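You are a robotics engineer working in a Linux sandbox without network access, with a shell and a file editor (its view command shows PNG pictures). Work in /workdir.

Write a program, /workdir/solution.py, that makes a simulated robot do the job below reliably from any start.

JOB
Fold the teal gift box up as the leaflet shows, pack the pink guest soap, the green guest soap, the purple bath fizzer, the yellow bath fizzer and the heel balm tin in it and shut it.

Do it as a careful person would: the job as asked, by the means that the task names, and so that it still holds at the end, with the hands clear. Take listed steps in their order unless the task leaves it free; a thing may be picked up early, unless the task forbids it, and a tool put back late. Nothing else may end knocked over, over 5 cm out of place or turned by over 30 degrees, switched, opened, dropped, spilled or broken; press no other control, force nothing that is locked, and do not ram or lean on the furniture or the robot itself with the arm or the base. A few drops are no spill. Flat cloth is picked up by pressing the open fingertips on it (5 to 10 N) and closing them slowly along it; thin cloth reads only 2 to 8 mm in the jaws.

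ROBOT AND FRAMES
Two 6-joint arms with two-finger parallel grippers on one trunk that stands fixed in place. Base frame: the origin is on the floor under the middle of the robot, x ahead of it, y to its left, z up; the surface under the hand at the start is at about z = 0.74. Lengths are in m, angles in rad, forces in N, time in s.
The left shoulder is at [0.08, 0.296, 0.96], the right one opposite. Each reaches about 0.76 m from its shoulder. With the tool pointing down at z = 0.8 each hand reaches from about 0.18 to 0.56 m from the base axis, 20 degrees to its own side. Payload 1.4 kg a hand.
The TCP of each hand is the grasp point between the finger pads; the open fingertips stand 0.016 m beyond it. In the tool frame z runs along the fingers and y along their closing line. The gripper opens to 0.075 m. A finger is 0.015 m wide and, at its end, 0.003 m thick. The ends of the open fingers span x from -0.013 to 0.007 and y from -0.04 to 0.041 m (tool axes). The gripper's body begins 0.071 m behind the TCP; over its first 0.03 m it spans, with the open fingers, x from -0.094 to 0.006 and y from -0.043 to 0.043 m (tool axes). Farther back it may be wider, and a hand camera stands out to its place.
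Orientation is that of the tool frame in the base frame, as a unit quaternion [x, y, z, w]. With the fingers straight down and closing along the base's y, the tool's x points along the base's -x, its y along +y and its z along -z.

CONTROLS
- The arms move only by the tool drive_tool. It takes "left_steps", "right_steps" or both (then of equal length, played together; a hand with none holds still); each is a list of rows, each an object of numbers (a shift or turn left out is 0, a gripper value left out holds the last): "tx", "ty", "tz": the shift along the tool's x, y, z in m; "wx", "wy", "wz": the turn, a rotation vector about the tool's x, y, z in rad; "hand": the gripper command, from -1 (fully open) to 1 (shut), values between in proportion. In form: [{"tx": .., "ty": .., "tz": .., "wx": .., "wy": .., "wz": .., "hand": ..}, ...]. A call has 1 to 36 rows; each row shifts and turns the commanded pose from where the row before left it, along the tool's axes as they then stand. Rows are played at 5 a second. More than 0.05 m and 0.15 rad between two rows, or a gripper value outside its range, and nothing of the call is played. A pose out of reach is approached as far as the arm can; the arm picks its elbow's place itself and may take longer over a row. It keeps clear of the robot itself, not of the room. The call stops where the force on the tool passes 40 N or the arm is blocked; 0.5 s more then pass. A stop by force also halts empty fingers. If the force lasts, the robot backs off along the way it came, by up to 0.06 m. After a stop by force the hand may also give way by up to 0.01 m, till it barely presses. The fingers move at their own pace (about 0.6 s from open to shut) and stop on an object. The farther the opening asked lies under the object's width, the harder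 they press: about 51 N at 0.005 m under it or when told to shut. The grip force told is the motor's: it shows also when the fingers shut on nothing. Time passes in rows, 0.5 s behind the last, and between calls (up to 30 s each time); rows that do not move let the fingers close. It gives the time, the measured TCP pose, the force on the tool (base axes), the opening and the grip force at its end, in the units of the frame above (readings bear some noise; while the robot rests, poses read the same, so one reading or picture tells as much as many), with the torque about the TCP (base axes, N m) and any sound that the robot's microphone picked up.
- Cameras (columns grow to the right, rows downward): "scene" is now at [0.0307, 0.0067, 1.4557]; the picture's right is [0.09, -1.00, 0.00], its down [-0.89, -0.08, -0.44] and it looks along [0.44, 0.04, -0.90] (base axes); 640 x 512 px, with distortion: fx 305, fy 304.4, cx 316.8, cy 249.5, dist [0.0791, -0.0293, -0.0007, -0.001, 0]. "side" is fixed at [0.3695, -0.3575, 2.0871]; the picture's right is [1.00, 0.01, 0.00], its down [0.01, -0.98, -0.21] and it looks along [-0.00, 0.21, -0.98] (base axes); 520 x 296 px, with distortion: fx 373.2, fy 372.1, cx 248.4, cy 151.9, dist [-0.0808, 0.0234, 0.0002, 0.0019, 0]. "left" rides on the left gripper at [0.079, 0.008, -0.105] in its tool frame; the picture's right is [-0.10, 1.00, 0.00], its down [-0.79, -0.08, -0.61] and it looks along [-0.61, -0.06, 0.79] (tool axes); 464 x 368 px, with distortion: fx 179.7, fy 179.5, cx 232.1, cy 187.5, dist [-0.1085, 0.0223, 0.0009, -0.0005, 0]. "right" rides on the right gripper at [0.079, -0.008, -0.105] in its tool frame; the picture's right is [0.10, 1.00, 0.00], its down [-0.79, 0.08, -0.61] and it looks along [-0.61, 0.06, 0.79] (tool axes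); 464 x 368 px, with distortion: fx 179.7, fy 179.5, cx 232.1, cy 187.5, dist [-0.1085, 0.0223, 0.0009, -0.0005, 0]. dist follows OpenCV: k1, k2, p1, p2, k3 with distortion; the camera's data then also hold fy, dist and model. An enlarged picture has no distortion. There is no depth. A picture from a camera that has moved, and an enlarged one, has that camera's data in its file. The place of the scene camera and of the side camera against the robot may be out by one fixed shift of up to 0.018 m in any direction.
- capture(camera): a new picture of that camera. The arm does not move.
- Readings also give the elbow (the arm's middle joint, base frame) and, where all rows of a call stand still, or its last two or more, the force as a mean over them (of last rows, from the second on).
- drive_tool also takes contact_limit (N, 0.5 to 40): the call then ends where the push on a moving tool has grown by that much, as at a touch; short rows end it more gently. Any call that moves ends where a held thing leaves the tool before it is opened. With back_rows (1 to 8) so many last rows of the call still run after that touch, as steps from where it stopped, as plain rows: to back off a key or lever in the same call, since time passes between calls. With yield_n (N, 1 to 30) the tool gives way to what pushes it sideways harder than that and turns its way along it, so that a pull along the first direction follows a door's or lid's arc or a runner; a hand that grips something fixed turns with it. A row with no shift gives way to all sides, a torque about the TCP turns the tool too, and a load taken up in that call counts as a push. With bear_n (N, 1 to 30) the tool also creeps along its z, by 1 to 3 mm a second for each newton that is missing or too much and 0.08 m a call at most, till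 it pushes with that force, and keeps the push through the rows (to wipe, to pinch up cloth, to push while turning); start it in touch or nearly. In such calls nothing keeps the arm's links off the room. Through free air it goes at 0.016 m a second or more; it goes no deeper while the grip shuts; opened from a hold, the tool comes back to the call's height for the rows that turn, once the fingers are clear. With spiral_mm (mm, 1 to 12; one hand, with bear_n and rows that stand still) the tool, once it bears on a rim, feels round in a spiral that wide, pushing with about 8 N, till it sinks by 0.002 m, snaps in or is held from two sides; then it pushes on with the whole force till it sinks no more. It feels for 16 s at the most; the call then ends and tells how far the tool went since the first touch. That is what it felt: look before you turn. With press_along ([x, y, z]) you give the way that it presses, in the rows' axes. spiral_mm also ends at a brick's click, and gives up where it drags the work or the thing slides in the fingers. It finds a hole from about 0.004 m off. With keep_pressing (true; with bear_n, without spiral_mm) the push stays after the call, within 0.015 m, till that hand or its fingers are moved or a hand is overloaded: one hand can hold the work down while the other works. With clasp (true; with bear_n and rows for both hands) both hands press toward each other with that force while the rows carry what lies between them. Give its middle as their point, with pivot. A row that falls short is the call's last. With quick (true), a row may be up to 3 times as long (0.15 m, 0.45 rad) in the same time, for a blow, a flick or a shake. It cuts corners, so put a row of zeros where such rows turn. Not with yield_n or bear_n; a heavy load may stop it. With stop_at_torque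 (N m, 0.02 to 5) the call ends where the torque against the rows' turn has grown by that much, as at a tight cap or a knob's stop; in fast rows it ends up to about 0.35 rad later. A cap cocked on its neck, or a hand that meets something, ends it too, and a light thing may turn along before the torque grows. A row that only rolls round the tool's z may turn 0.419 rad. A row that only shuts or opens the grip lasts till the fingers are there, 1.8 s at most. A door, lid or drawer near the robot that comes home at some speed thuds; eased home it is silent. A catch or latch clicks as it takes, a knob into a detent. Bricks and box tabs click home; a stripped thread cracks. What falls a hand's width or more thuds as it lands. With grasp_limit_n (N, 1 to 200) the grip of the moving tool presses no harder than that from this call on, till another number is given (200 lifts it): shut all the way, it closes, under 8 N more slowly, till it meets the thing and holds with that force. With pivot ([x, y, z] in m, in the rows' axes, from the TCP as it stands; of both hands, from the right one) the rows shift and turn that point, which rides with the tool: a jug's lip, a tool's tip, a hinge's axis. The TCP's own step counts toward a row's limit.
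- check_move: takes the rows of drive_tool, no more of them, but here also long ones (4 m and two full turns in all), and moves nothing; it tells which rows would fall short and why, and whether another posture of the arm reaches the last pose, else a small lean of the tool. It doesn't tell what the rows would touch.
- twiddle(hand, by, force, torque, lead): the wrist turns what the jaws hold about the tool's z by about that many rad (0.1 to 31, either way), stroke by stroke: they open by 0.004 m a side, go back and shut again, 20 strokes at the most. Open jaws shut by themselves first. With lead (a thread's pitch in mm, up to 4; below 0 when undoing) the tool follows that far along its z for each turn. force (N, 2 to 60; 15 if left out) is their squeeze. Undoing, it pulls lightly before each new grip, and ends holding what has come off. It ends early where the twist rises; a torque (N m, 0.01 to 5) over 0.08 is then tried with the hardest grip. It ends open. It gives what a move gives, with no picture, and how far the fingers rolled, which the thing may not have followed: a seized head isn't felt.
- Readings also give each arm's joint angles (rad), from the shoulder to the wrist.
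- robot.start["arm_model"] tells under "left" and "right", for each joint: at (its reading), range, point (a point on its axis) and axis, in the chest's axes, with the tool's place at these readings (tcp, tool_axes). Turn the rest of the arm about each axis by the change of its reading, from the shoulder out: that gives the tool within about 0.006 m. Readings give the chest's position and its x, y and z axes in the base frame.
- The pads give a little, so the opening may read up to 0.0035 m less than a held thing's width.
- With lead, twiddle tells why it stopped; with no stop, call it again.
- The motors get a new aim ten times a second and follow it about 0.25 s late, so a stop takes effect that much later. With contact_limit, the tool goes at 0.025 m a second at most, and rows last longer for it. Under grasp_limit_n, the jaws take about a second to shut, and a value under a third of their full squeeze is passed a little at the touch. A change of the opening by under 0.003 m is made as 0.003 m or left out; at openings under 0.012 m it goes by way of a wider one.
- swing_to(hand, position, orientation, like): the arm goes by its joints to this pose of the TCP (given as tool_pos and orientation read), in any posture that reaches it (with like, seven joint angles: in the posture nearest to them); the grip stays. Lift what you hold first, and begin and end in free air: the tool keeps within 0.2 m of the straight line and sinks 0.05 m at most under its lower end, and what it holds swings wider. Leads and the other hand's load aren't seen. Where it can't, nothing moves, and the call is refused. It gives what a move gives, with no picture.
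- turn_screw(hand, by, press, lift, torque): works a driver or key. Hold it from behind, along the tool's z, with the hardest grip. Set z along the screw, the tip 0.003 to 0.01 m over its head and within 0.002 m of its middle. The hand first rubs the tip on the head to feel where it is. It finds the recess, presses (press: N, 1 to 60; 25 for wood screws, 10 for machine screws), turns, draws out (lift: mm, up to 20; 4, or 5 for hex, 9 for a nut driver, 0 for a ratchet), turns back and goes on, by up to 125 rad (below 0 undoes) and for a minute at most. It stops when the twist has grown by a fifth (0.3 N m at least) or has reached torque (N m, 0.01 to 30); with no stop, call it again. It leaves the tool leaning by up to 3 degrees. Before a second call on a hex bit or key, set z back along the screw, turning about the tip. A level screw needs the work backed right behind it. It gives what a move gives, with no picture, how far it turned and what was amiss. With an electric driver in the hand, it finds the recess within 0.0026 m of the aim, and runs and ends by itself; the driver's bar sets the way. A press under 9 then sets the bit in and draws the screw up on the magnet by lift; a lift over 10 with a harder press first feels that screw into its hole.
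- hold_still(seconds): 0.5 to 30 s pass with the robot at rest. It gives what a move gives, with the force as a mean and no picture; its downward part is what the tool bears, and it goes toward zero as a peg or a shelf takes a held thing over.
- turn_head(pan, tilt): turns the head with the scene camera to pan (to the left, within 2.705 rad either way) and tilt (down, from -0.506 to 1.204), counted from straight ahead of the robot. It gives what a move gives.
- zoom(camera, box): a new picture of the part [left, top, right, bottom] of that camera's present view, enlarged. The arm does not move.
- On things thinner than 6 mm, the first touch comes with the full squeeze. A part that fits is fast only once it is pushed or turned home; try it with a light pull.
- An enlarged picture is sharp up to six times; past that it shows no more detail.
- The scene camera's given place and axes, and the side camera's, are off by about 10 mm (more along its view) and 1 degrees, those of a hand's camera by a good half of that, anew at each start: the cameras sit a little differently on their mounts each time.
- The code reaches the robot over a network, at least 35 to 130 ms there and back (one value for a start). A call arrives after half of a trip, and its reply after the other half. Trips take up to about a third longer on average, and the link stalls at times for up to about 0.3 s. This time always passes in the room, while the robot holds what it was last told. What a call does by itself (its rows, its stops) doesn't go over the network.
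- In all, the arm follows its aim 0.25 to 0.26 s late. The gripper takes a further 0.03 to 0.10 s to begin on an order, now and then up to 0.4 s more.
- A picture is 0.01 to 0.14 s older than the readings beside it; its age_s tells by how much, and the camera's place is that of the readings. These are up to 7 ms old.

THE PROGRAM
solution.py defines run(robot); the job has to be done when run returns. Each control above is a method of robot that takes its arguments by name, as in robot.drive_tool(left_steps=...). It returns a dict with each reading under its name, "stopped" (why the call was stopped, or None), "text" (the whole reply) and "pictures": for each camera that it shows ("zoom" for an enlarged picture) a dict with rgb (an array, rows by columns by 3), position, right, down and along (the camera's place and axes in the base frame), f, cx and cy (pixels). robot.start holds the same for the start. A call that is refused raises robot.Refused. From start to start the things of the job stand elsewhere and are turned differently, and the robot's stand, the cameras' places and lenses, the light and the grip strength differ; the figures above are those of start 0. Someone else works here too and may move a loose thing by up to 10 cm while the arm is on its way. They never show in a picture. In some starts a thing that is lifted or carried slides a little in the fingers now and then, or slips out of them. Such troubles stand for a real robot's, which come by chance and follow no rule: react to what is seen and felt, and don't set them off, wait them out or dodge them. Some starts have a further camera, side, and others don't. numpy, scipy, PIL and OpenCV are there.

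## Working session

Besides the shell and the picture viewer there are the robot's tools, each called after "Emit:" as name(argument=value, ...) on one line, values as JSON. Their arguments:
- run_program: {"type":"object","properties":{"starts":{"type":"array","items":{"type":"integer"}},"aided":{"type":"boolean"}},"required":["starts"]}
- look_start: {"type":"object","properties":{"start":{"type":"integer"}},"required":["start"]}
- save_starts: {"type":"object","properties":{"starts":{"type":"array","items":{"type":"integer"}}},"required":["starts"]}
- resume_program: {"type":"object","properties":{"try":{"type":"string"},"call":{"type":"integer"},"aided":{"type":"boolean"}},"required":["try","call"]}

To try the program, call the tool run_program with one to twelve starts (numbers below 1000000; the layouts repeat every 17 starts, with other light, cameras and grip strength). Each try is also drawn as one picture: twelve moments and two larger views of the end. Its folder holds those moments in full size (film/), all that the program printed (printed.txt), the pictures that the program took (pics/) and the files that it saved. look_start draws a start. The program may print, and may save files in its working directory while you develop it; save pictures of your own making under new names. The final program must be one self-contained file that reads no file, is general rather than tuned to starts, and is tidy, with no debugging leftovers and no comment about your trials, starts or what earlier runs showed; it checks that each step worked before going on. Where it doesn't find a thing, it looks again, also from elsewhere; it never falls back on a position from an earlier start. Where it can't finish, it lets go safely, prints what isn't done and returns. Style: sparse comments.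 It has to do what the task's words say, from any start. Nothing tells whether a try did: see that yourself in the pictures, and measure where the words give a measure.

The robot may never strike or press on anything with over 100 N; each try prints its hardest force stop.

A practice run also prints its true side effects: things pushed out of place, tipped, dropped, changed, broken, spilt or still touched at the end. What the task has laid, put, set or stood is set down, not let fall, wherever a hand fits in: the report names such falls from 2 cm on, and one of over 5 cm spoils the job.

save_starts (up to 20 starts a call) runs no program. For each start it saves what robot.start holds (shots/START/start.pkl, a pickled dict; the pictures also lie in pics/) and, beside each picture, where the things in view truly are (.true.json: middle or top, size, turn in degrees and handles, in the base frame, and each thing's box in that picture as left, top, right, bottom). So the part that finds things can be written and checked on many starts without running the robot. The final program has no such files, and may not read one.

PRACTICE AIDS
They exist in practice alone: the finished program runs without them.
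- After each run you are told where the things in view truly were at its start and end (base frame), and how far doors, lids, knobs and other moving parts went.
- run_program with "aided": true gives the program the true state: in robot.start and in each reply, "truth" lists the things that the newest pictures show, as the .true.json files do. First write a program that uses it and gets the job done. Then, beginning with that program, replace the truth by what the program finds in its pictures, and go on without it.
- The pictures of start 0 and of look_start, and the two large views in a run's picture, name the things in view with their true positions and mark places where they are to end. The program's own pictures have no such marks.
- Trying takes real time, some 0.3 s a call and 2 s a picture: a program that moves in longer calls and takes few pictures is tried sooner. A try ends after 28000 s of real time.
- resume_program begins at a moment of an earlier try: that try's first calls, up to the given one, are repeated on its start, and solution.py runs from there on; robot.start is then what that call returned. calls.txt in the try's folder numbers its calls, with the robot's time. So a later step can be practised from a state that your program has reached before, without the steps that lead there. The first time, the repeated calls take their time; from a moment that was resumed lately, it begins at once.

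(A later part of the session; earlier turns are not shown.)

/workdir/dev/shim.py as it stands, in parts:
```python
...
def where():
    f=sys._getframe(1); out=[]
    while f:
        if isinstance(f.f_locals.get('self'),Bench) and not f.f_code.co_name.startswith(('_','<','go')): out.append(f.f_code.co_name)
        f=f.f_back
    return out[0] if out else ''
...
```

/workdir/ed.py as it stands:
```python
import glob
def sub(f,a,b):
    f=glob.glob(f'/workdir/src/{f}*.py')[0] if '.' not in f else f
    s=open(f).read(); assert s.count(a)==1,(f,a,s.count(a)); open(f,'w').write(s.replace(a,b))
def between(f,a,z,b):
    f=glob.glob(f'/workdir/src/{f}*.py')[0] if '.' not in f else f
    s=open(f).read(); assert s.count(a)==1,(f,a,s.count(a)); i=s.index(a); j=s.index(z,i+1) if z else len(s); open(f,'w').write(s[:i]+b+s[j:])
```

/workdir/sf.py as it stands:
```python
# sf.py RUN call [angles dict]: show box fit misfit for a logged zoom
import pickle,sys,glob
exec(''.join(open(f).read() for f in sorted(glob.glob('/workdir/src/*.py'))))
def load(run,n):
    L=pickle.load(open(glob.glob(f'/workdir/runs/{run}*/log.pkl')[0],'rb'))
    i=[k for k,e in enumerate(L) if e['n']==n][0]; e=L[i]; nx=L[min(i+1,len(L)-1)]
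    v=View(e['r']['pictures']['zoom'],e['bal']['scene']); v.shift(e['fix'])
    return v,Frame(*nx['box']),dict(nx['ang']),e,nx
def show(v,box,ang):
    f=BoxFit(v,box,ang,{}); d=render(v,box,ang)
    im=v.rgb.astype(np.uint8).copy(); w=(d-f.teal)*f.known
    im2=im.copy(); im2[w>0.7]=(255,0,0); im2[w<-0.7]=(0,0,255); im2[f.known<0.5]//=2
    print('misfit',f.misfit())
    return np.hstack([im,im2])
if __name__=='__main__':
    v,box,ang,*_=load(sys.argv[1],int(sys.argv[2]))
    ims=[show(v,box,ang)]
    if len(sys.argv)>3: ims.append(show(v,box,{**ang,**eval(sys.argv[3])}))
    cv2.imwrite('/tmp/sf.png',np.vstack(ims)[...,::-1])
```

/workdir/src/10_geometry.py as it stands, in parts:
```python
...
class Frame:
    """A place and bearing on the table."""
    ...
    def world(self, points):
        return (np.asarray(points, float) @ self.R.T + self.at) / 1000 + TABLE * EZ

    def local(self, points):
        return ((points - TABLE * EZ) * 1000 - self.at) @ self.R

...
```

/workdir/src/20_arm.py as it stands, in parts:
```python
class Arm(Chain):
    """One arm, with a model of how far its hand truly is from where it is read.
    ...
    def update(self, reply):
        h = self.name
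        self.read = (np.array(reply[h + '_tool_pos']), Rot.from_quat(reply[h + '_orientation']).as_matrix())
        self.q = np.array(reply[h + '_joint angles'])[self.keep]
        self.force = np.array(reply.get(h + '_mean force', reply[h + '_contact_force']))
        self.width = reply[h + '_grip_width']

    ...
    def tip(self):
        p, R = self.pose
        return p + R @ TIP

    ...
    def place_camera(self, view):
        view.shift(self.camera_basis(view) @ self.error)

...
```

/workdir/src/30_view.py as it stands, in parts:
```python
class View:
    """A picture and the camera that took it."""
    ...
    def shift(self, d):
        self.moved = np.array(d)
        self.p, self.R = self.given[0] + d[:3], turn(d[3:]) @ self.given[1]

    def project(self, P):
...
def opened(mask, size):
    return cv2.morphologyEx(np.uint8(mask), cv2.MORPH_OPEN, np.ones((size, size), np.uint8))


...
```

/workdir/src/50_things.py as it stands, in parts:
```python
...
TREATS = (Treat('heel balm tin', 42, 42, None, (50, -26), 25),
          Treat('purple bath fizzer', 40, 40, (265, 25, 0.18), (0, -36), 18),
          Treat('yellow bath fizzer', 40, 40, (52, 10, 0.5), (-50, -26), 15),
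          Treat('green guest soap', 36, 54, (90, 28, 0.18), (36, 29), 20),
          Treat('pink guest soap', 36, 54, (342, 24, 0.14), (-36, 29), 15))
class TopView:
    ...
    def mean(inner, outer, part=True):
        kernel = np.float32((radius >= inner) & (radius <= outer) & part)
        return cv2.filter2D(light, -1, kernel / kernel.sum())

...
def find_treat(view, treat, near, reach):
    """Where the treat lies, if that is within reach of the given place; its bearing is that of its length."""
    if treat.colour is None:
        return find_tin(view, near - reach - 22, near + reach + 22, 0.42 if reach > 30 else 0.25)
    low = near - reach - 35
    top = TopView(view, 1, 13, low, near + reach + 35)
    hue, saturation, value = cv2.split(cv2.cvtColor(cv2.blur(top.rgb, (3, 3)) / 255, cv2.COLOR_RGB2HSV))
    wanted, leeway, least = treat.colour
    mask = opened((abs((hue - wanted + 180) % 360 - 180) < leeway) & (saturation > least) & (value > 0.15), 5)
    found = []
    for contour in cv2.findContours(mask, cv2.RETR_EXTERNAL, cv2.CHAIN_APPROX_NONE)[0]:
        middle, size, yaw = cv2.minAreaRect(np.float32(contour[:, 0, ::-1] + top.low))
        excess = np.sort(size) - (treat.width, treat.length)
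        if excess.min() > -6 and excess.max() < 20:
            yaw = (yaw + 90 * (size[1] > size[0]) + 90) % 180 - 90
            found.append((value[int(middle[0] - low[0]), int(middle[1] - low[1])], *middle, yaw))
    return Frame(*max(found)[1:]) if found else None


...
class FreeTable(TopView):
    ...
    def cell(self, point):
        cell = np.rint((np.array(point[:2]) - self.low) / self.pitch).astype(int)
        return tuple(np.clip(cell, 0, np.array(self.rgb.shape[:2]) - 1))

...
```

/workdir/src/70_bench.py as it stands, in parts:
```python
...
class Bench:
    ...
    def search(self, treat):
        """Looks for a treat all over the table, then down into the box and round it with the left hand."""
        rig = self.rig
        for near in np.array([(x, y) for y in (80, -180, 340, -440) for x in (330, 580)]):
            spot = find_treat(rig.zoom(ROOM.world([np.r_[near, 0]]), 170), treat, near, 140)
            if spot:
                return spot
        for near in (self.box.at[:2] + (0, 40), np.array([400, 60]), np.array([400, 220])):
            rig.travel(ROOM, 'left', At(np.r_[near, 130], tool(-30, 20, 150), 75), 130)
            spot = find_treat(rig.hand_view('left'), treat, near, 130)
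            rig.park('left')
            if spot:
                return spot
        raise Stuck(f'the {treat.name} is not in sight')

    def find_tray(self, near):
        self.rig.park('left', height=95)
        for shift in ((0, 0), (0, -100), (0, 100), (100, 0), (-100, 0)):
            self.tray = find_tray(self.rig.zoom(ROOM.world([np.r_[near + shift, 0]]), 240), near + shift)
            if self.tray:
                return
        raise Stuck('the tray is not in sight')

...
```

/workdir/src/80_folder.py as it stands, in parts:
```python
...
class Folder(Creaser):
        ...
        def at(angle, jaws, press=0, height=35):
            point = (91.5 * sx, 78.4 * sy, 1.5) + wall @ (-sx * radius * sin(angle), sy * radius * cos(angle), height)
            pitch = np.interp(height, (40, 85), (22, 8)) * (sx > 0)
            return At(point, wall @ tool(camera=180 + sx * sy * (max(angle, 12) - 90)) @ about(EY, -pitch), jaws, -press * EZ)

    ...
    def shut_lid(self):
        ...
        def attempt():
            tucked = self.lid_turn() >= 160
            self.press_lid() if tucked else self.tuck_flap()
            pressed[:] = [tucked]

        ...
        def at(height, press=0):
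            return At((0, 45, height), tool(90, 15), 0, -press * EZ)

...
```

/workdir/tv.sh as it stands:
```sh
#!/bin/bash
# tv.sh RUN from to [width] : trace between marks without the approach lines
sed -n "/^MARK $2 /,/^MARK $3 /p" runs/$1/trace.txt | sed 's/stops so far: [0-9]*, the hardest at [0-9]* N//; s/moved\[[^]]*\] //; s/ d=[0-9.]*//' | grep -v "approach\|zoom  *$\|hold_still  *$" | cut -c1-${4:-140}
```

Emit:
run_program(starts=[12,9,5,7,8,10], aided=true)

```text
start 12: the program ran to its end; ended at 1220 s after 637 calls; force stops 0; side effects: none; picture: runs/092_start12/film.png
truly, at the start (base frame, m): teal gift box middle [0.471, -0.276, 0.741], turned 179.0 degrees; pink guest soap middle [0.41, 0.12, 0.753], turned -87.0 degrees; teal gift box inside top [0.471, -0.278, 0.743], turned 179.0 degrees; green guest soap middle [0.492, 0.038, 0.753], turned -87.0 degrees; purple bath fizzer middle [0.41, 0.038, 0.753], turned -90.0 degrees; yellow bath fizzer middle [0.492, 0.12, 0.753], turned -90.0 degrees; heel balm tin middle [0.572, 0.08, 0.753], turned -90.0 degrees; teal gift box right front ear middle [0.356, -0.167, 0.741], turned to -0.0 degrees (shut 90.0, open 0.0); teal gift box right side middle [0.354, -0.275, 0.741], turned to 0.0 degrees (shut 90.0, open 0.0); teal gift box front wall middle [0.473, -0.169, 0.741], turned to -0.0 degrees (shut 90.0, open 0.0); teal gift box right back ear middle [0.352, -0.381, 0.741], turned to 0.0 degrees (shut 90.0, open 0.0); teal gift box wall top middle [0.473, -0.14, 0.741], turned to -0.0 degrees (shut 90.0, open 0.0); teal gift box inner wall middle [0.474, -0.112, 0.741], turned to -0.0 degrees (shut 90.0, open 0.0); teal gift box back wall middle [0.469, -0.384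, 0.741], turned to -0.0 degrees (shut 90.0, open 0.0); teal gift box left front ear middle [0.59, -0.171, 0.741], turned to -0.0 degrees (shut 90.0, open 0.0); teal gift box left side middle [0.588, -0.278, 0.741], turned to 0.0 degrees (shut 90.0, open 0.0)
truly, at the end (base frame, m): teal gift box middle [0.397, -0.103, 0.741], turned -180.0 degrees; pink guest soap middle [0.36, -0.075, 0.752], turned -91.0 degrees; teal gift box inside top [0.397, -0.105, 0.743], turned -180.0 degrees; green guest soap middle [0.43, -0.074, 0.752], turned -89.0 degrees; purple bath fizzer middle [0.396, -0.141, 0.752], turned -88.0 degrees; yellow bath fizzer middle [0.342, -0.129, 0.752], turned -87.0 degrees; heel balm tin middle [0.444, -0.127, 0.752], turned -87.0 degrees; soap tray middle [0.482, 0.083, 0.745], turned -90.0 degrees; teal gift box back wall middle [0.398, -0.186, 0.767], turned to 88.5 degrees (shut 90.0, open 0.0); teal gift box right front ear middle [0.334, -0.025, 0.767], turned to 89.6 degrees (shut 90.0, open 0.0); teal gift box wall top middle [0.396, -0.025, 0.793], turned to 88.9 degrees (shut 90.0, open 0.0); teal gift box front wall middle [0.396, -0.022, 0.767], turned to 89.4 degrees (shut 90.0, open 0.0)
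truly, parts that move: teal gift box right front ear turns from 90 (shut) to 0 (open) degrees: -0 at the start, -16.5 to 149.8 on the way, 89.6 at the end; teal gift box right side turns from 90 (shut) to 0 (open) degrees: 0 at the start, 0 to 143.9 on the way, 89.6 at the end; teal gift box front wall turns from 90 (shut) to 0 (open) degrees: -0 at the start, -0.1 to 91.1 on the way, 89.4 at the end; teal gift box right back ear turns from 90 (shut) to 0 (open) degrees: 0 at the start, -16.8 to 147.1 on the way, 89.5 at the end; teal gift box wall top turns from 90 (shut) to 0 (open) degrees: -0 at the start, -0.4 to 96.8 on the way, 88.9 at the end; teal gift box inner wall turns from 90 (shut) to 0 (open) degrees: -0 at the start, -0 to 108.1 on the way, 90.3 at the end; teal gift box back wall turns from 90 (shut) to 0 (open) degrees: -0 at the start, -0.2 to 90.5 on the way, 88.5 at the end; teal gift box left front ear turns from 90 (shut) to 0 (open) degrees: -0 at the start, -19.9 to 150.4 on the way, 89.6 at the end
1@61 2@69 3@193 4@240 5@293 6@306 7@447 8@476 9@576 10@623 11@637

start 9: the program ran to its end; ended at 953 s after 507 calls; force stops 1, the hardest at 40 N; side effects: none; picture: runs/092_start9/film.png
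truly, at the start (base frame, m): teal gift box middle [0.463, -0.099, 0.741], turned -150.0 degrees; pink guest soap middle [0.41, 0.27, 0.753], turned -87.0 degrees; teal gift box inside top [0.464, -0.1, 0.743], turned -150.0 degrees; green guest soap middle [0.492, 0.188, 0.753], turned -87.0 degrees; purple bath fizzer middle [0.41, 0.188, 0.753], turned -90.0 degrees; yellow bath fizzer middle [0.492, 0.27, 0.753], turned -90.0 degrees; heel balm tin middle [0.572, 0.23, 0.753], turned -90.0 degrees; soap tray middle [0.49, 0.23, 0.745], turned -90.0 degrees; teal gift box right front ear middle [0.308, -0.064, 0.741], turned to -0.0 degrees (shut 90.0, open 0.0); teal gift box right side middle [0.361, -0.157, 0.741], turned to 0.0 degrees (shut 90.0, open 0.0); teal gift box wall top middle [0.395, 0.019, 0.741], turned to -0.0 degrees (shut 90.0, open 0.0); teal gift box inner wall middle [0.381, 0.044, 0.741], turned to -0.0 degrees (shut 90.0, open 0.0); teal gift box front wall middle [0.409, -0.006, 0.741], turned to -0.0 degrees (shut 90.0, open 0.0); teal gift box left front ear middle [0.511, 0.053, 0.741], turned to -0.0 degrees (shut 90.0, open 0.0); teal gift box right back ear middle [0.415, -0.25, 0.741], turned to 0.0 degrees (shut 90.0, open 0.0); teal gift box back wall middle [0.516, -0.192, 0.741], turned to -0.0 degrees (shut 90.0, open 0.0)
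truly, at the end (base frame, m): teal gift box middle [0.402, -0.07, 0.741], turned -177.0 degrees; pink guest soap middle [0.411, 0.27, 0.753], turned -87.0 degrees; teal gift box inside top [0.402, -0.072, 0.743], turned -177.0 degrees; green guest soap middle [0.493, 0.189, 0.753], turned -87.0 degrees; purple bath fizzer middle [0.402, -0.106, 0.752], turned -87.0 degrees; yellow bath fizzer middle [0.346, -0.098, 0.752], turned -24.0 degrees; heel balm tin middle [0.448, -0.091, 0.752], turned -86.0 degrees; teal gift box lid flap middle [0.415, -0.303, 0.895], turned to 58.1 degrees (shut 90.0, open 0.0); teal gift box lid middle [0.412, -0.249, 0.825], turned to 0.1 degrees (shut 90.0, open 0.0); teal gift box right lid wing middle [0.326, -0.243, 0.842], turned to 94.9 degrees (shut 90.0, open 0.0); teal gift box left lid wing middle [0.497, -0.233, 0.842], turned to 95.7 degrees (shut 90.0, open 0.0); teal gift box back wall middle [0.408, -0.171, 0.758], turned to 40.6 degrees (shut 90.0, open 0.0); teal gift box right back ear middle [0.343, -0.154, 0.767], turned to 86.2 degrees (shut 90.0, open 0.0); soap tray middle [0.492, 0.231, 0.745], turned -90.0 degrees; teal gift box left back ear middle [0.47, -0.147, 0.767], turned to 85.7 degrees (shut 90.0, open 0.0); teal gift box right side middle [0.31, -0.076, 0.767], turned to 89.3 degrees (shut 90.0, open 0.0)
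truly, parts that move: teal gift box right front ear turns from 90 (shut) to 0 (open) degrees: -0 at the start, -1.6 to 150.1 on the way, 89.6 at the end; teal gift box right side turns from 90 (shut) to 0 (open) degrees: 0 at the start, 0 to 135.6 on the way, 89.3 at the end; teal gift box wall top turns from 90 (shut) to 0 (open) degrees: -0 at the start, -0.3 to 93 on the way, 89 at the end; teal gift box inner wall turns from 90 (shut) to 0 (open) degrees: -0 at the start, -0 to 104 on the way, 90.1 at the end; teal gift box front wall turns from 90 (shut) to 0 (open) degrees: -0 at the start, -0.4 to 91.5 on the way, 89.4 at the end; teal gift box left front ear turns from 90 (shut) to 0 (open) degrees: -0 at the start, -16.7 to 147.4 on the way, 89.6 at the end; teal gift box right back ear turns from 90 (shut) to 0 (open) degrees: 0 at the start, -1.6 to 148.8 on the way, 86.2 at the end; teal gift box back wall turns from 90 (shut) to 0 (open) degrees: -0 at the start, -0.4 to 40.6 on the way, 40.6 at the end
1@67 2@68 3@169 4@219 5@264 6@276 7@389 8@423 GAVE UP 507 Stuck('the yellow bath fizzer is out of reach')

start 5: the program ran to its end; ended at 1200 s after 624 calls; force stops 0; side effects: none; picture: runs/092_start5/film.png
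truly, at the start (base frame, m): teal gift box middle [0.441, -0.243, 0.741], turned 174.0 degrees; pink guest soap middle [0.451, 0.084, 0.753], turned -82.0 degrees; teal gift box inside top [0.441, -0.245, 0.743], turned 174.0 degrees; green guest soap middle [0.54, 0.009, 0.753], turned -82.0 degrees; purple bath fizzer middle [0.458, 0.002, 0.753], turned -85.0 degrees; yellow bath fizzer middle [0.532, 0.091, 0.753], turned -85.0 degrees; heel balm tin middle [0.616, 0.059, 0.753], turned -85.0 degrees; teal gift box right side middle [0.325, -0.231, 0.741], turned to 0.0 degrees (shut 90.0, open 0.0); teal gift box right back ear middle [0.314, -0.337, 0.741], turned to 0.0 degrees (shut 90.0, open 0.0); teal gift box right front ear middle [0.336, -0.124, 0.741], turned to -0.0 degrees (shut 90.0, open 0.0); teal gift box back wall middle [0.43, -0.35, 0.741], turned to -0.0 degrees (shut 90.0, open 0.0); teal gift box front wall middle [0.453, -0.136, 0.741], turned to -0.0 degrees (shut 90.0, open 0.0); teal gift box wall top middle [0.455, -0.108, 0.741], turned to -0.0 degrees (shut 90.0, open 0.0); teal gift box inner wall middle [0.458, -0.079, 0.741], turned to -0.0 degrees (shut 90.0, open 0.0); teal gift box left side middle [0.558, -0.255, 0.741], turned to 0.0 degrees (shut 90.0, open 0.0); soap tray middle [0.534, 0.051, 0.745], turned -85.0 degrees
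truly, at the end (base frame, m): teal gift box middle [0.4, -0.147, 0.741], turned -179.0 degrees; pink guest soap middle [0.361, -0.118, 0.752], turned -89.0 degrees; teal gift box inside top [0.4, -0.148, 0.743], turned -179.0 degrees; green guest soap middle [0.434, -0.114, 0.752], turned -87.0 degrees; purple bath fizzer middle [0.4, -0.184, 0.752], turned -83.0 degrees; yellow bath fizzer middle [0.349, -0.176, 0.752], turned -85.0 degrees; heel balm tin middle [0.45, -0.171, 0.752], turned -81.0 degrees; teal gift box right back ear middle [0.339, -0.227, 0.767], turned to 89.5 degrees (shut 90.0, open 0.0); teal gift box back wall middle [0.402, -0.229, 0.767], turned to 88.2 degrees (shut 90.0, open 0.0); teal gift box left back ear middle [0.465, -0.223, 0.767], turned to 89.5 degrees (shut 90.0, open 0.0); teal gift box right lid wing middle [0.317, -0.153, 0.77], turned to 101.9 degrees (shut 90.0, open 0.0); teal gift box lid middle [0.4, -0.153, 0.79], turned to 93.8 degrees (shut 90.0, open 0.0); soap tray middle [0.528, 0.054, 0.745], turned -84.0 degrees; teal gift box right side middle [0.309, -0.149, 0.767], turned to 89.5 degrees (shut 90.0, open 0.0)
truly, parts that move: teal gift box right side turns from 90 (shut) to 0 (open) degrees: 0 at the start, 0 to 139.5 on the way, 89.5 at the end; teal gift box right back ear turns from 90 (shut) to 0 (open) degrees: 0 at the start, -7.2 to 149.4 on the way, 89.5 at the end; teal gift box right front ear turns from 90 (shut) to 0 (open) degrees: -0 at the start, -7 to 149.7 on the way, 89.6 at the end; teal gift box back wall turns from 90 (shut) to 0 (open) degrees: -0 at the start, -0.3 to 90.5 on the way, 88.2 at the end; teal gift box front wall turns from 90 (shut) to 0 (open) degrees: -0 at the start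, -0.1 to 91.4 on the way, 89.4 at the end; teal gift box wall top turns from 90 (shut) to 0 (open) degrees: -0 at the start, -0.4 to 91.5 on the way, 88.1 at the end; teal gift box inner wall turns from 90 (shut) to 0 (open) degrees: -0 at the start, -0 to 106.4 on the way, 91.1 at the end; teal gift box left side turns from 90 (shut) to 0 (open) degrees: 0 at the start, 0 to 143.3 on the way, 89.5 at the end
1@61 2@69 3@180 4@227 5@273 6@286 7@448 8@476 9@561 10@609 11@624

start 7: the program ran to its end; ended at 1097 s after 563 calls; force stops 1, the hardest at 44 N; side effects: none; picture: runs/092_start7/film.png
truly, at the start (base frame, m): teal gift box middle [0.474, -0.176, 0.741], turned -172.0 degrees; pink guest soap middle [0.41, 0.22, 0.753], turned -87.0 degrees; teal gift box inside top [0.474, -0.177, 0.743], turned -172.0 degrees; green guest soap middle [0.492, 0.138, 0.753], turned -87.0 degrees; purple bath fizzer middle [0.41, 0.138, 0.753], turned -90.0 degrees; yellow bath fizzer middle [0.492, 0.22, 0.753], turned -90.0 degrees; heel balm tin middle [0.572, 0.18, 0.753], turned -90.0 degrees; teal gift box right front ear middle [0.342, -0.087, 0.741], turned to -0.0 degrees (shut 90.0, open 0.0); soap tray middle [0.49, 0.18, 0.745], turned -90.0 degrees; teal gift box right side middle [0.358, -0.193, 0.741], turned to 0.0 degrees (shut 90.0, open 0.0); teal gift box wall top middle [0.454, -0.041, 0.741], turned to -0.0 degrees (shut 90.0, open 0.0); teal gift box inner wall middle [0.449, -0.013, 0.741], turned to -0.0 degrees (shut 90.0, open 0.0); teal gift box front wall middle [0.458, -0.07, 0.741], turned to -0.0 degrees (shut 90.0, open 0.0); teal gift box right back ear middle [0.374, -0.299, 0.741], turned to 0.0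 degrees (shut 90.0, open 0.0); teal gift box left front ear middle [0.574, -0.052, 0.741], turned to -0.0 degrees (shut 90.0, open 0.0); teal gift box back wall middle [0.489, -0.282, 0.741], turned to -0.0 degrees (shut 90.0, open 0.0)
truly, at the end (base frame, m): teal gift box middle [0.396, -0.087, 0.741], turned -176.0 degrees; pink guest soap middle [0.359, -0.062, 0.752], turned -86.0 degrees; green guest soap middle [0.429, -0.057, 0.752], turned -86.0 degrees; purple bath fizzer middle [0.399, -0.123, 0.752], turned -88.0 degrees; yellow bath fizzer middle [0.347, -0.117, 0.752], turned -106.0 degrees; heel balm tin middle [0.446, -0.112, 0.752], turned -89.0 degrees; soap tray middle [0.49, 0.18, 0.745], turned -90.0 degrees; teal gift box wall top middle [0.391, -0.009, 0.793], turned to 88.6 degrees (shut 90.0, open 0.0); teal gift box right front ear middle [0.329, -0.013, 0.767], turned to 89.6 degrees (shut 90.0, open 0.0); teal gift box front wall middle [0.391, -0.005, 0.767], turned to 89.4 degrees (shut 90.0, open 0.0); teal gift box inner wall middle [0.391, -0.012, 0.768], turned to 90.6 degrees (shut 90.0, open 0.0); teal gift box lid flap middle [0.392, -0.017, 0.765], turned to 85.2 degrees (shut 90.0, open 0.0); teal gift box left front ear middle [0.453, -0.005, 0.767], turned to 89.6 degrees (shut 90.0, open 0.0)
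truly, parts that move: teal gift box right front ear turns from 90 (shut) to 0 (open) degrees: -0 at the start, -2.2 to 149.9 on the way, 89.6 at the end; teal gift box right side turns from 90 (shut) to 0 (open) degrees: 0 at the start, 0 to 136.1 on the way, 89.6 at the end; teal gift box wall top turns from 90 (shut) to 0 (open) degrees: -0 at the start, -0.1 to 93.2 on the way, 88.6 at the end; teal gift box inner wall turns from 90 (shut) to 0 (open) degrees: -0 at the start, -0 to 107.3 on the way, 90.6 at the end; teal gift box front wall turns from 90 (shut) to 0 (open) degrees: -0 at the start, -0.1 to 91.6 on the way, 89.4 at the end; teal gift box right back ear turns from 90 (shut) to 0 (open) degrees: 0 at the start, -2.3 to 148.8 on the way, 89.5 at the end; teal gift box left front ear turns from 90 (shut) to 0 (open) degrees: -0 at the start, -17.7 to 150 on the way, 89.6 at the end; teal gift box back wall turns from 90 (shut) to 0 (open) degrees: -0 at the start, -0.3 to 90.5 on the way, 87.7 at the end
1@61 2@62 3@159 4@203 5@249 6@262 7@390 8@414 9@514 10@561 11@563

start 8: the program ran to its end; ended at 1064 s after 538 calls; force stops 0; side effects: none; picture: runs/092_start8/film.png
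truly, at the start (base frame, m): teal gift box middle [0.42, -0.257, 0.741], turned 175.0 degrees; pink guest soap middle [0.36, 0.07, 0.753], turned -87.0 degrees; teal gift box inside top [0.42, -0.259, 0.743], turned 175.0 degrees; green guest soap middle [0.442, -0.012, 0.753], turned -87.0 degrees; purple bath fizzer middle [0.36, -0.012, 0.753], turned -90.0 degrees; yellow bath fizzer middle [0.442, 0.07, 0.753], turned -90.0 degrees; heel balm tin middle [0.522, 0.03, 0.753], turned -90.0 degrees; soap tray middle [0.44, 0.03, 0.745], turned -90.0 degrees; teal gift box right side middle [0.304, -0.246, 0.741], turned to 0.0 degrees (shut 90.0, open 0.0); teal gift box right front ear middle [0.314, -0.139, 0.741], turned to -0.0 degrees (shut 90.0, open 0.0); teal gift box right back ear middle [0.294, -0.353, 0.741], turned to 0.0 degrees (shut 90.0, open 0.0); teal gift box inner wall middle [0.435, -0.093, 0.741], turned to -0.0 degrees (shut 90.0, open 0.0); teal gift box front wall middle [0.43, -0.15, 0.741], turned to -0.0 degrees (shut 90.0, open 0.0); teal gift box wall top middle [0.433, -0.121, 0.741], turned to -0.0 degrees (shut 90.0, open 0.0); teal gift box back wall middle [0.411, -0.364, 0.741], turned to -0.0 degrees (shut 90.0, open 0.0); teal gift box left side middle [0.537, -0.268, 0.741], turned to 0.0 degrees (shut 90.0, open 0.0)
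truly, at the end (base frame, m): teal gift box middle [0.399, -0.153, 0.741], turned -180.0 degrees; pink guest soap middle [0.364, -0.12, 0.752], turned -92.0 degrees; teal gift box inside top [0.399, -0.155, 0.743], turned -180.0 degrees; green guest soap middle [0.433, -0.118, 0.752], turned -87.0 degrees; purple bath fizzer middle [0.398, -0.194, 0.752], turned -88.0 degrees; yellow bath fizzer middle [0.345, -0.18, 0.752], turned -91.0 degrees; heel balm tin middle [0.45, -0.177, 0.752], turned -84.0 degrees; teal gift box right back ear middle [0.336, -0.232, 0.767], turned to 89.5 degrees (shut 90.0, open 0.0); teal gift box back wall middle [0.399, -0.236, 0.767], turned to 87.7 degrees (shut 90.0, open 0.0); soap tray middle [0.44, 0.026, 0.745], turned -90.0 degrees; teal gift box left back ear middle [0.462, -0.232, 0.767], turned to 89.5 degrees (shut 90.0, open 0.0); yellow t-shirt middle [0.709, 0.249, 0.782], its own corners (two of the hem, then the upper outer ends) [[0.709, 0.323, 0.745], [0.723, 0.25, 0.745], [0.616, 0.196, 0.745], [0.794, 0.299, 0.745]], the middle of its top edge [0.7, 0.17, 0.751], 19% lying open; small washing basket middle [0.71, 0.25, 0.782], turned 180.0 degrees
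truly, parts that move: teal gift box right side turns from 90 (shut) to 0 (open) degrees: 0 at the start, 0 to 141 on the way, 89.7 at the end; teal gift box right front ear turns from 90 (shut) to 0 (open) degrees: -0 at the start, -10.1 to 148.5 on the way, 89.6 at the end; teal gift box right back ear turns from 90 (shut) to 0 (open) degrees: 0 at the start, -10.3 to 148.8 on the way, 89.5 at the end; teal gift box inner wall turns from 90 (shut) to 0 (open) degrees: -0 at the start, -0 to 104 on the way, 90.2 at the end; teal gift box front wall turns from 90 (shut) to 0 (open) degrees: -0 at the start, -0.1 to 91.5 on the way, 89.4 at the end; teal gift box wall top turns from 90 (shut) to 0 (open) degrees: -0 at the start, -0.3 to 96.4 on the way, 89 at the end; teal gift box back wall turns from 90 (shut) to 0 (open) degrees: -0 at the start, -0.5 to 90.5 on the way, 87.7 at the end; teal gift box left side turns from 90 (shut) to 0 (open) degrees: 0 at the start, 0 to 144.3 on the way, 90.2 at the end
1@61 2@68 3@158 4@202 5@247 6@260 7@365 8@390 9@475 10@523 11@538

start 10: the program ran to its end; ended at 1179 s after 606 calls; force stops 0; side effects: none; picture: runs/092_start10/film.png
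truly, at the start (base frame, m): teal gift box middle [0.466, -0.238, 0.741], turned -172.0 degrees; pink guest soap middle [0.394, 0.106, 0.753], turned -85.0 degrees; teal gift box inside top [0.466, -0.24, 0.743], turned -172.0 degrees; green guest soap middle [0.479, 0.027, 0.753], turned -85.0 degrees; purple bath fizzer middle [0.397, 0.024, 0.753], turned -88.0 degrees; yellow bath fizzer middle [0.475, 0.109, 0.753], turned -88.0 degrees; heel balm tin middle [0.557, 0.072, 0.753], turned -88.0 degrees; teal gift box right side middle [0.35, -0.254, 0.741], turned to 0.0 degrees (shut 90.0, open 0.0); teal gift box right front ear middle [0.335, -0.148, 0.741], turned to -0.0 degrees (shut 90.0, open 0.0); teal gift box right back ear middle [0.365, -0.36, 0.741], turned to 0.0 degrees (shut 90.0, open 0.0); teal gift box front wall middle [0.451, -0.132, 0.741], turned to -0.0 degrees (shut 90.0, open 0.0); teal gift box wall top middle [0.447, -0.103, 0.741], turned to -0.0 degrees (shut 90.0, open 0.0); teal gift box inner wall middle [0.443, -0.075, 0.741], turned to -0.0 degrees (shut 90.0, open 0.0); teal gift box back wall middle [0.481, -0.344, 0.741], turned to -0.0 degrees (shut 90.0, open 0.0); teal gift box right lid wing middle [0.39, -0.463, 0.741], turned to 0.0 degrees (shut 90.0, open 0.0); teal gift box left side middle [0.582, -0.221, 0.741], turned to 0.0 degrees (shut 90.0, open 0.0)
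truly, at the end (base frame, m): teal gift box middle [0.395, -0.119, 0.741], turned -179.0 degrees; pink guest soap middle [0.357, -0.087, 0.752], turned -90.0 degrees; teal gift box inside top [0.395, -0.121, 0.743], turned -179.0 degrees; green guest soap middle [0.426, -0.085, 0.752], turned -88.0 degrees; purple bath fizzer middle [0.393, -0.156, 0.752], turned -86.0 degrees; yellow bath fizzer middle [0.341, -0.145, 0.752], turned -87.0 degrees; heel balm tin middle [0.443, -0.144, 0.752], turned -84.0 degrees; soap tray middle [0.474, 0.072, 0.745], turned -88.0 degrees; teal gift box right back ear middle [0.333, -0.199, 0.767], turned to 89.5 degrees (shut 90.0, open 0.0); teal gift box back wall middle [0.396, -0.202, 0.767], turned to 87.7 degrees (shut 90.0, open 0.0); teal gift box left back ear middle [0.459, -0.196, 0.767], turned to 89.5 degrees (shut 90.0, open 0.0); yellow t-shirt middle [0.709, 0.299, 0.782], its own corners (two of the hem, then the upper outer ends) [[0.709, 0.373, 0.745], [0.723, 0.3, 0.745], [0.616, 0.246, 0.745], [0.794, 0.349, 0.745]], the middle of its top edge [0.7, 0.22, 0.751], 19% lying open; small washing basket middle [0.71, 0.3, 0.782], turned 180.0 degrees; teal gift box wall top middle [0.393, -0.04, 0.793], turned to 89.2 degrees (shut 90.0, open 0.0); teal gift box right front ear middle [0.331, -0.042, 0.767], turned to 89.6 degrees (shut 90.0, open 0.0); teal gift box front wall middle [0.393, -0.037, 0.767], turned to 89.4 degrees (shut 90.0, open 0.0)
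truly, parts that move: teal gift box right side turns from 90 (shut) to 0 (open) degrees: 0 at the start, 0 to 139.7 on the way, 89.7 at the end; teal gift box right front ear turns from 90 (shut) to 0 (open) degrees: -0 at the start, -7.2 to 150.3 on the way, 89.6 at the end; teal gift box right back ear turns from 90 (shut) to 0 (open) degrees: 0 at the start, -7.4 to 149.1 on the way, 89.5 at the end; teal gift box front wall turns from 90 (shut) to 0 (open) degrees: -0 at the start, -0.1 to 91.7 on the way, 89.4 at the end; teal gift box wall top turns from 90 (shut) to 0 (open) degrees: -0 at the start, -0.3 to 95.5 on the way, 89.2 at the end; teal gift box inner wall turns from 90 (shut) to 0 (open) degrees: -0 at the start, -0 to 106.4 on the way, 90 at the end; teal gift box back wall turns from 90 (shut) to 0 (open) degrees: -0 at the start, -0.2 to 90.5 on the way, 87.7 at the end; teal gift box right lid wing turns from 90 (shut) to 0 (open) degrees: 0 at the start, 0 to 172 on the way, 101.3 at the end
1@61 2@69 3@161 4@203 5@247 6@260 7@418 8@443 9@543 10@591 11@606
```

```bash
cd /workdir; cat > sm.py <<'E'
# sm.py RUNPREFIX : compact summary of traces
import sys,glob,re
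for d in sorted(glob.glob(f'/workdir/runs/{sys.argv[1]}*')):
    try: T=open(d+'/trace.txt').read().split('\n')
    except: continue
    seq=[];last=None;out=[]
    A=dict(lift='L',wedge='W',bend_over='B',flatten='F',slide='s',turn_ear='e',crease_top='C',roll_over='R',press='t',nudge_ear='n',lift_lid='U',push_back_up='P',pick='k',put='p',tuck_flap='T',press_lid='D',slide_tray='y',push_box='x',release='!',search='?')
    for l in T:
        w=l.split()
        if l.startswith('MARK'): seq.append('|'); last=None
        if not l.startswith('#') or len(w)<2: continue
        if w[1]!=last and w[1] in A: seq.append(A[w[1]])
        last=w[1]
        m=re.search(r'(stopped in row \d+ \(\w+ hand\): (?!.*left the tool).{12,45}|out of reach.*\(row (.{20,50})|the \w+ \w+ leant.*|[^ ]*thud.{0,30})',l)
        if m: out.append(f'{w[0]} {w[1]} {(m[2] or m[1]).replace("stopped in row","r").replace("the force on the tool passed its limit","F")}'[:75])
    tf=[l for l in T if ' tuck_flap ' in l]
    fl=[int(x) for l in tf for x in re.findall(r'flap=(\d+)',l)]; ld=[x for l in tf for x in re.findall(r' lid=(\d+)',l)]
    end={k:(re.findall(rf' {k}=(-?\d+)','\n'.join(T)) or ['-'])[-1] for k in('back','lid')}
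    fit=[l for l in T if l.startswith('   fit')][-1].split()[-2:]
    print(d.split('/')[-1],''.join(seq),'flapmax',max(fl,default=0),'lid',ld[-1:],end,fit)
    for o in out[:6]: print('    ',o)
E
python sm.py 092; ./tv.sh 092_start9 8 9 120 | grep -v find_treats | sed 's/F=[^ ]* //' | tail -22
```

```text
092_start10 |y|LWBsBsLWB|Leeee|CR!|t|LWBFsLWWBFLWBs|UP!|kpkp!kpkpkpkp|TD|xy| flapmax 105 lid ['95'] {'back': '87', 'lid': '95'} ['back88', 'lid96']
092_start12 |y|LLLWBsBsLWBB|Leeee|sCR!|t|LWBsLWWBFLWBs|UP!|kpkpkp!kpkp!kp|TD|xy| flapmax 110 lid ['94'] {'back': '88', 'lid': '94'} ['back88', 'lid95']
092_start5 |y|LWWBsBsLWWB|Leeee|CR!|t|LWWBFsLWWBFLWBs|UP!|kpkpkpkpkp|TD|xy| flapmax 107 lid ['94'] {'back': '88', 'lid': '94'} ['back88', 'lid96']
092_start7 ||LW!BsBsLWWB|Leeee|CR!|t|LWBsLWWBFLWBs|UP!|kpkpk!kpkpkp|TD|| flapmax 106 lid ['94'] {'back': '87', 'lid': '94'} ['back87', 'lid96']
     #79 wedge r 4 (right hand): F at 44 
092_start8 |y|LWBsBsLWB|Leeee|CR!|t|LWBsLWBLWBs|UP!|kpkpkpkpkp|TD|xy| flapmax 108 lid ['93'] {'back': '88', 'lid': '93'} ['back87', 'lid96']
092_start9 ?||LWBsBBsLW!B|LWeeee|CR!|t|LWBsLWWBLWBs|nUP!|?kp?kpkp!kp? flapmax 0 lid [] {'back': '41', 'lid': '0'} ['back39', 'lid1']
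     #153 wedge r 5 (right hand): F at 40 
#476 pick  l 111,333,10 e=0,0,2 w=38.9/14  
#477 put  l 111,243,47 e=161,269,-31 w=5.5/0  stopped in row 7 (left hand): the held thing left the tool; the c
#478 put  l -50,-27,78 e=0,-1,1 w=0.0/22 r -19,-323,194 e=-0,-0,-0 F=1,-1,-0 w=16.0/0  
#479 release  l -56,-22,138 e=0,1,-4 w=16.0/0  
#480 release  r -18,-327,214 e=1,0,-4 w=31.9/0  
   fit 421,-75,3 err[0.4 0.1 0.7] mis=0.000 fbe84 nbe86 fw95 nw95 flap56 back39 lid1
#484 pick  l 110,297,71 e=-0,1,3 w=60.1/0  
#485 pick swing_to l 110,297,71 e=0,1,3 w=60.1/0  
#486 pick  l 110,297,67 e=0,1,-1 w=60.1/0  
#487 pick  l 108,296,67 e=-2,-0,-1 w=60.1/0  
#489 pick capture   
#490 pick  l 108,288,35 e=1,1,5 w=60.1/0  
#491 pick  l 106,288,30 e=-1,1,-1 w=60.1/0  
#492 pick  l 106,287,30 e=-0,1,-0 w=60.1/0  
#493 pick  l 107,287,9 e=0,0,0 w=38.9/13  
#494 put  l -50,-27,78 e=-0,-1,1 w=38.9/13  
#495 put  l -49,-26,38 e=1,-0,3 w=38.9/13  
#496 put  l -51,-26,36 e=-1,-0,1 w=38.9/13  
#497 put  l -50,-26,11 e=0,-0,3 w=39.1/13  
#498 put  l -51,-25,85 e=-1,1,-3 w=48.1/0  
   fit 422,-75,3 err[ 0.6 -0.   0.6] mis=0.000 fbe85 nbe86 fw95 nw96 flap56 back39 lid1
GAVE UP Stuck('the yellow bath fizzer is out of reach')
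```

```bash
cd /workdir; tail -12 runs/092_start9/trace.txt | cut -c1-60; cat > a_.py <<'E'
from sf import *
L=pickle.load(open('runs/092_start9/log.pkl','rb'))
ims=[]
for e in L:
    if e['name']=='zoom' and e['n']>=499:
        v=View(e['r']['pictures']['zoom'],e['bal']['scene']); v.shift(e['fix'])
        ims.append(cv2.resize(np.clip(v.rgb,0,255).astype(np.uint8),None,fx=.5,fy=.5))
        if e['n']==500:
            box=Frame(*e['box']); uv=v.project(box.world([-50,-26,22]))[0][0].astype(int)
            for p in (uv,(20,490),(320,490),(600,490)):
                c=v.rgb[p[1]-3:p[1]+4,p[0]-3:p[0]+4].mean((0,1)); print(c.round(),cv2.cvtColor(c[None,None]/255,cv2.COLOR_RGB2HSV)[0,0].round(2))
print(e['bal'])
ims+= [ims[0]*0]*(-len(ims)%4)
cv2.imwrite('/tmp/sf.png',np.vstack([np.hstack(ims[i:i+4]) for i in range(0,len(ims),4)])[...,::-1])
E
python a_.py; cat t9.py | head -40
```

```text
#498 put  l -51,-25,85 e=-1,1,-3 F=1,-1,-1 w=48.1/0  
#499 find_treats  l -99,430,198 e=2,-1,-2 F=-1,-1,1 w=30.0/0
#500 find_treats zoom   
#501 search zoom   
#502 search zoom   
#503 search zoom   
#504 search zoom   
#505 search zoom   
#506 search zoom   
#507 look zoom   
   fit 422,-75,3 moved[ 0.1 -0.1 -0.1] err[ 0.6 -0.   0.6] m
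GAVE UP Stuck('the yellow bath fizzer is out of reach')
[254. 239. 127.] [52.66  0.5   1.  ]
[161. 152. 135.] [38.33  0.16  0.63]
[47. 47. 50.] [2.3261e+02 6.0000e-02 1.9000e-01]
[43. 44. 46.] [2.3586e+02 5.0000e-02 1.8000e-01]
{'left': array([0.9773864 , 1.        , 1.01104976]), 'right': array([1.00482758, 1.        , 1.01639347]), 'scene': array([1.00025641, 1.        , 1.        ])}
import pickle,sys,time,glob,json
exec(''.join(open(f).read() for f in sorted(glob.glob('src/*.py'))))
np.set_printoptions(precision=0,suppress=True,linewidth=200); ims=[]
for d in sorted(glob.glob('runs/085_start*')):
    L=pickle.load(open(d+'/log.pkl','rb')); e=L[-2]
    class R:
        start=pickle.load(open(f'shots/{d[14:]}/start.pkl','rb'))
        def zoom(s,**k): return e['r']
        def capture(s,**k): return L[-3]['r']
    rig=Rig(R()); rig.park=lambda *a,**k:None; j=Job(rig); rig.scene_shift=e['fix']; j.box=Frame(*e['box']); b=spot_box(rig.overview(),j.angles); rig.balance_on_box('scene',rig.scene)
    t=time.time(); j.survey(); G=j.table.place_for_tray(j.tray,j.tray_reach()+20)
    if j.tray.at[1]<95: j.spots={t:Frame(*(s.at+G.at-j.tray.at)[:2],s.yaw) for t,s in j.spots.items()}
    print(d[9:],b.at-j.box.at,100*e['bal'],100*rig.balance['scene'],j.tray.at,j.tray.yaw,G.at,[(round(np.degrees(np.arctan2(*-g[0].turn[1::-1,0]))),g[1]) for g in (j.grasp(t,j.spots[t]) for t in TREATS)],f'{time.time()-t:.1f}s')
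```

View /tmp/sf.png

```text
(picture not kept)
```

```bash
cd /workdir; cat > mkset.py <<'E'
# collects treat pictures with their truth from aided logs into set.pkl
from sf import *
import os,re
S=pickle.load(open('set.pkl','rb')) if os.path.exists('set.pkl') else {}
for d in sorted(glob.glob('runs/09*')+glob.glob('runs/1*')):
    if d in S or not os.path.exists(d+'/log.pkl'): continue
    L=pickle.load(open(d+'/log.pkl','rb')); tr=open(d+'/trace.txt').read()
    kind={int(n):k for n,k in re.findall(r'^#(\d+) (find_treats zoom|pick capture)',tr,re.M)}
    T={};tie=None;S[d]=[]
    for e in L:
        T.update({t['name']:t for t in e['r'].get('truth') or []})
        if e['n'] in kind and 'teal gift box' in T:
            b=T['teal gift box']
            tie=tie or (Frame(b['centre'][0]*1000,b['centre'][1]*1000,b['yaw']%360-180),Frame(*e['box']))
            cam=e['kw']['camera']; pic=e['r']['pictures']['zoom' if cam=='scene' else cam]
            if cam!='scene': continue
            S[d].append(dict(n=e['n'],pic=pic,bal=e['bal'][cam],fix=e['fix'],true={t.name:1000*np.array(T[t.name]['centre'][:2])-tie[0].at[:2]+tie[1].at[:2] for t in TREATS if t.name in T}))
pickle.dump(S,open('set.pkl','wb')); print(sum(map(len,S.values())))
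E
python mkset.py; cat > ts.py <<'E'
from sf import *
S=pickle.load(open('set.pkl','rb')); gains=[float(g) for g in sys.argv[1:]] or [1]
for gain in gains:
    bad={};n=0
    for d,items in S.items():
        for e in items[::1 if gain==1 else 2]:
            v=View({**e['pic'],'rgb':np.clip(np.asarray(e['pic']['rgb'])*gain,0,255)},e['bal']); v.shift(e['fix'])
            for t in TREATS:
                if t.name not in e['true']: continue
                s=find_treat(v,t,np.array([430,70]),230); n+=1
                if not s or np.linalg.norm(s.at[:2]-e['true'][t.name])>12: bad.setdefault(t.name[:5],[]).append(f"{d[5:8]}/{d[14:]}#{e['n']}"+('' if not s else f"({np.linalg.norm(s.at[:2]-e['true'][t.name]):.0f})"))
    print(gain,n,{k:(len(v),v[:5]) for k,v in bad.items()})
E
time python ts.py 1 1.15
```

```text
97
1.0 485 {'yello': (10, ['091/9#58', '092/7#58(20)', '092/7#416(21)', '092/7#434(21)', '092/7#450(21)']), 'heel ': (2, ['092/7#58(17)', '092/7#416(17)']), 'purpl': (3, ['092/7#58(16)', '092/7#416(16)', '092/7#434(16)']), 'green': (6, ['092/7#58(15)', '092/7#416(15)', '092/7#434(15)', '092/7#450(15)', '092/7#462(15)']), 'pink ': (7, ['092/7#58(19)', '092/7#416(20)', '092/7#434(20)', '092/7#450(20)', '092/7#462(20)'])}
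1.15 270 {'yello': (10, ['090/1#58', '090/1#526', '091/9#58', '092/7#58(20)', '092/7#434(21)']), 'pink ': (5, ['090/1#58', '092/7#58(19)', '092/7#434(19)', '092/7#462(19)', '092/7#496(20)']), 'purpl': (3, ['091/9#58', '092/7#58(15)', '092/7#434(16)']), 'heel ': (1, ['092/7#58(17)']), 'green': (3, ['092/7#58(15)', '092/7#434(15)', '092/7#462(15)'])}
real	0m48.355s
user	1m15.680s
sys	0m5.375s
```

```bash
cd /workdir; python - <<'E'
from ed import *
between('50',"    mask = opened((abs((hue - wanted","def find_tray",'''    tinted, found = (abs((hue - wanted + 180) % 360 - 180) < leeway) & (value > 0.15), []
    for fade in (1, 0.8, 0.6):
        mask = opened(tinted & (saturation > least * np.where(value > 0.9, fade, 1)), 5)
        for contour in cv2.findContours(mask, cv2.RETR_EXTERNAL, cv2.CHAIN_APPROX_NONE)[0]:
            middle, size, yaw = cv2.minAreaRect(np.float32(contour[:, 0, ::-1] + top.low))
            excess = np.sort(size) - (treat.width, treat.length)
            solid = cv2.contourArea(contour) > 0.9 * cv2.contourArea(cv2.convexHull(contour))
            if solid and excess.min() > -6 and excess.max() < 20:
                yaw = (yaw + 90 * (size[1] > size[0]) + 90) % 180 - 90
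                found.append((value[int(middle[0] - low[0]), int(middle[1] - low[1])] + fade / 2, *middle, yaw))
    return Frame(*max(found)[1:]) if found else None


''')
sub('70','''            if spot:
                return spot
        for near in (self.box''','''            if spot and not (self.table and self.table.blocked[self.table.cell(spot.at)]):
                return spot
        for near in (self.box''')
sub('mkset.py',"1000*np.array(T[t.name]['centre'][:2])-tie[0].at[:2]+tie[1].at[:2]","1000*tie[1].world(tie[0].local(np.array(T[t.name]['centre'])))[:2]")
E
rm set.pkl; python mkset.py; python ts.py 1 1.15 0.8; cat > a_.py <<'E'
from sf import *
import re
v,*_=load('092_start9',506); s=find_treat(v,TREATS[2],np.array([580,340]),140); print('shirt',s and s.at)
for d in sorted(glob.glob('runs/092*')):
    tr=open(d+'/trace.txt').read(); L=pickle.load(open(d+'/log.pkl','rb')); out=[]
    start=pickle.load(open(f'shots/{int(d[14:])%17}/start.pkl','rb')); arm=Arm('left',start); last=None
    for e in L:
        if 'left_tool_pos' in e['r']: arm.update(e['r'])
        if re.search(rf"^#{e['n']} pick capture",tr,re.M):
            arm.error=e['err']['left']; v=View(e['r']['pictures']['left'],e['bal']['left']); arm.place_camera(v); near=1000*arm.tip[:2]
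            out.append('/'.join(t.name[:2]+str(np.round(s.at[:2]-near).astype(int)) for t in TREATS for s in [find_treat(v,t,near,18)] if s) or '-')
    print(d[9:],*out)
E
python a_.py
```

```text
97
1.0 485 {}
1.15 270 {'yello': (1, ['090/1#58']), 'purpl': (2, ['091/9#58', '092/9#58']), 'pink ': (3, ['091/9#58', '092/9#58', '092/9#447'])}
0.8 270 {'yello': (3, ['091/9#58', '092/9#58', '092/9#447']), 'pink ': (1, ['091/9#58'])}
shirt [736.5 462.    0. ]
start10 he[-2 -1] pu[ 0 -3] pu[-1 -2] ye[ 0 -1] gr[2 1] pi[0 0]
start12 he[ 1 -4] pu[ 0 -2] ye[ 1 -6] gr[2 1] pi[-1 -1] pi[0 1]
start5 he[0 0] pu[-2 -2] ye[-5 -3] gr[0 0] pi[-3 -1]
start7 he[-3 -2] pu[-3 -3] ye[-3 -4] ye[ 0 -2] gr[-2 -1] pi[-3  0]
start8 he[-1 -1] pu[-1 -1] ye[-1 -3] gr[ 2 -1] pi[ 0 -1]
start9 he[ 0 -3] pu[-1 -4] ye[-1 -2] ye[ -1 -10]
```

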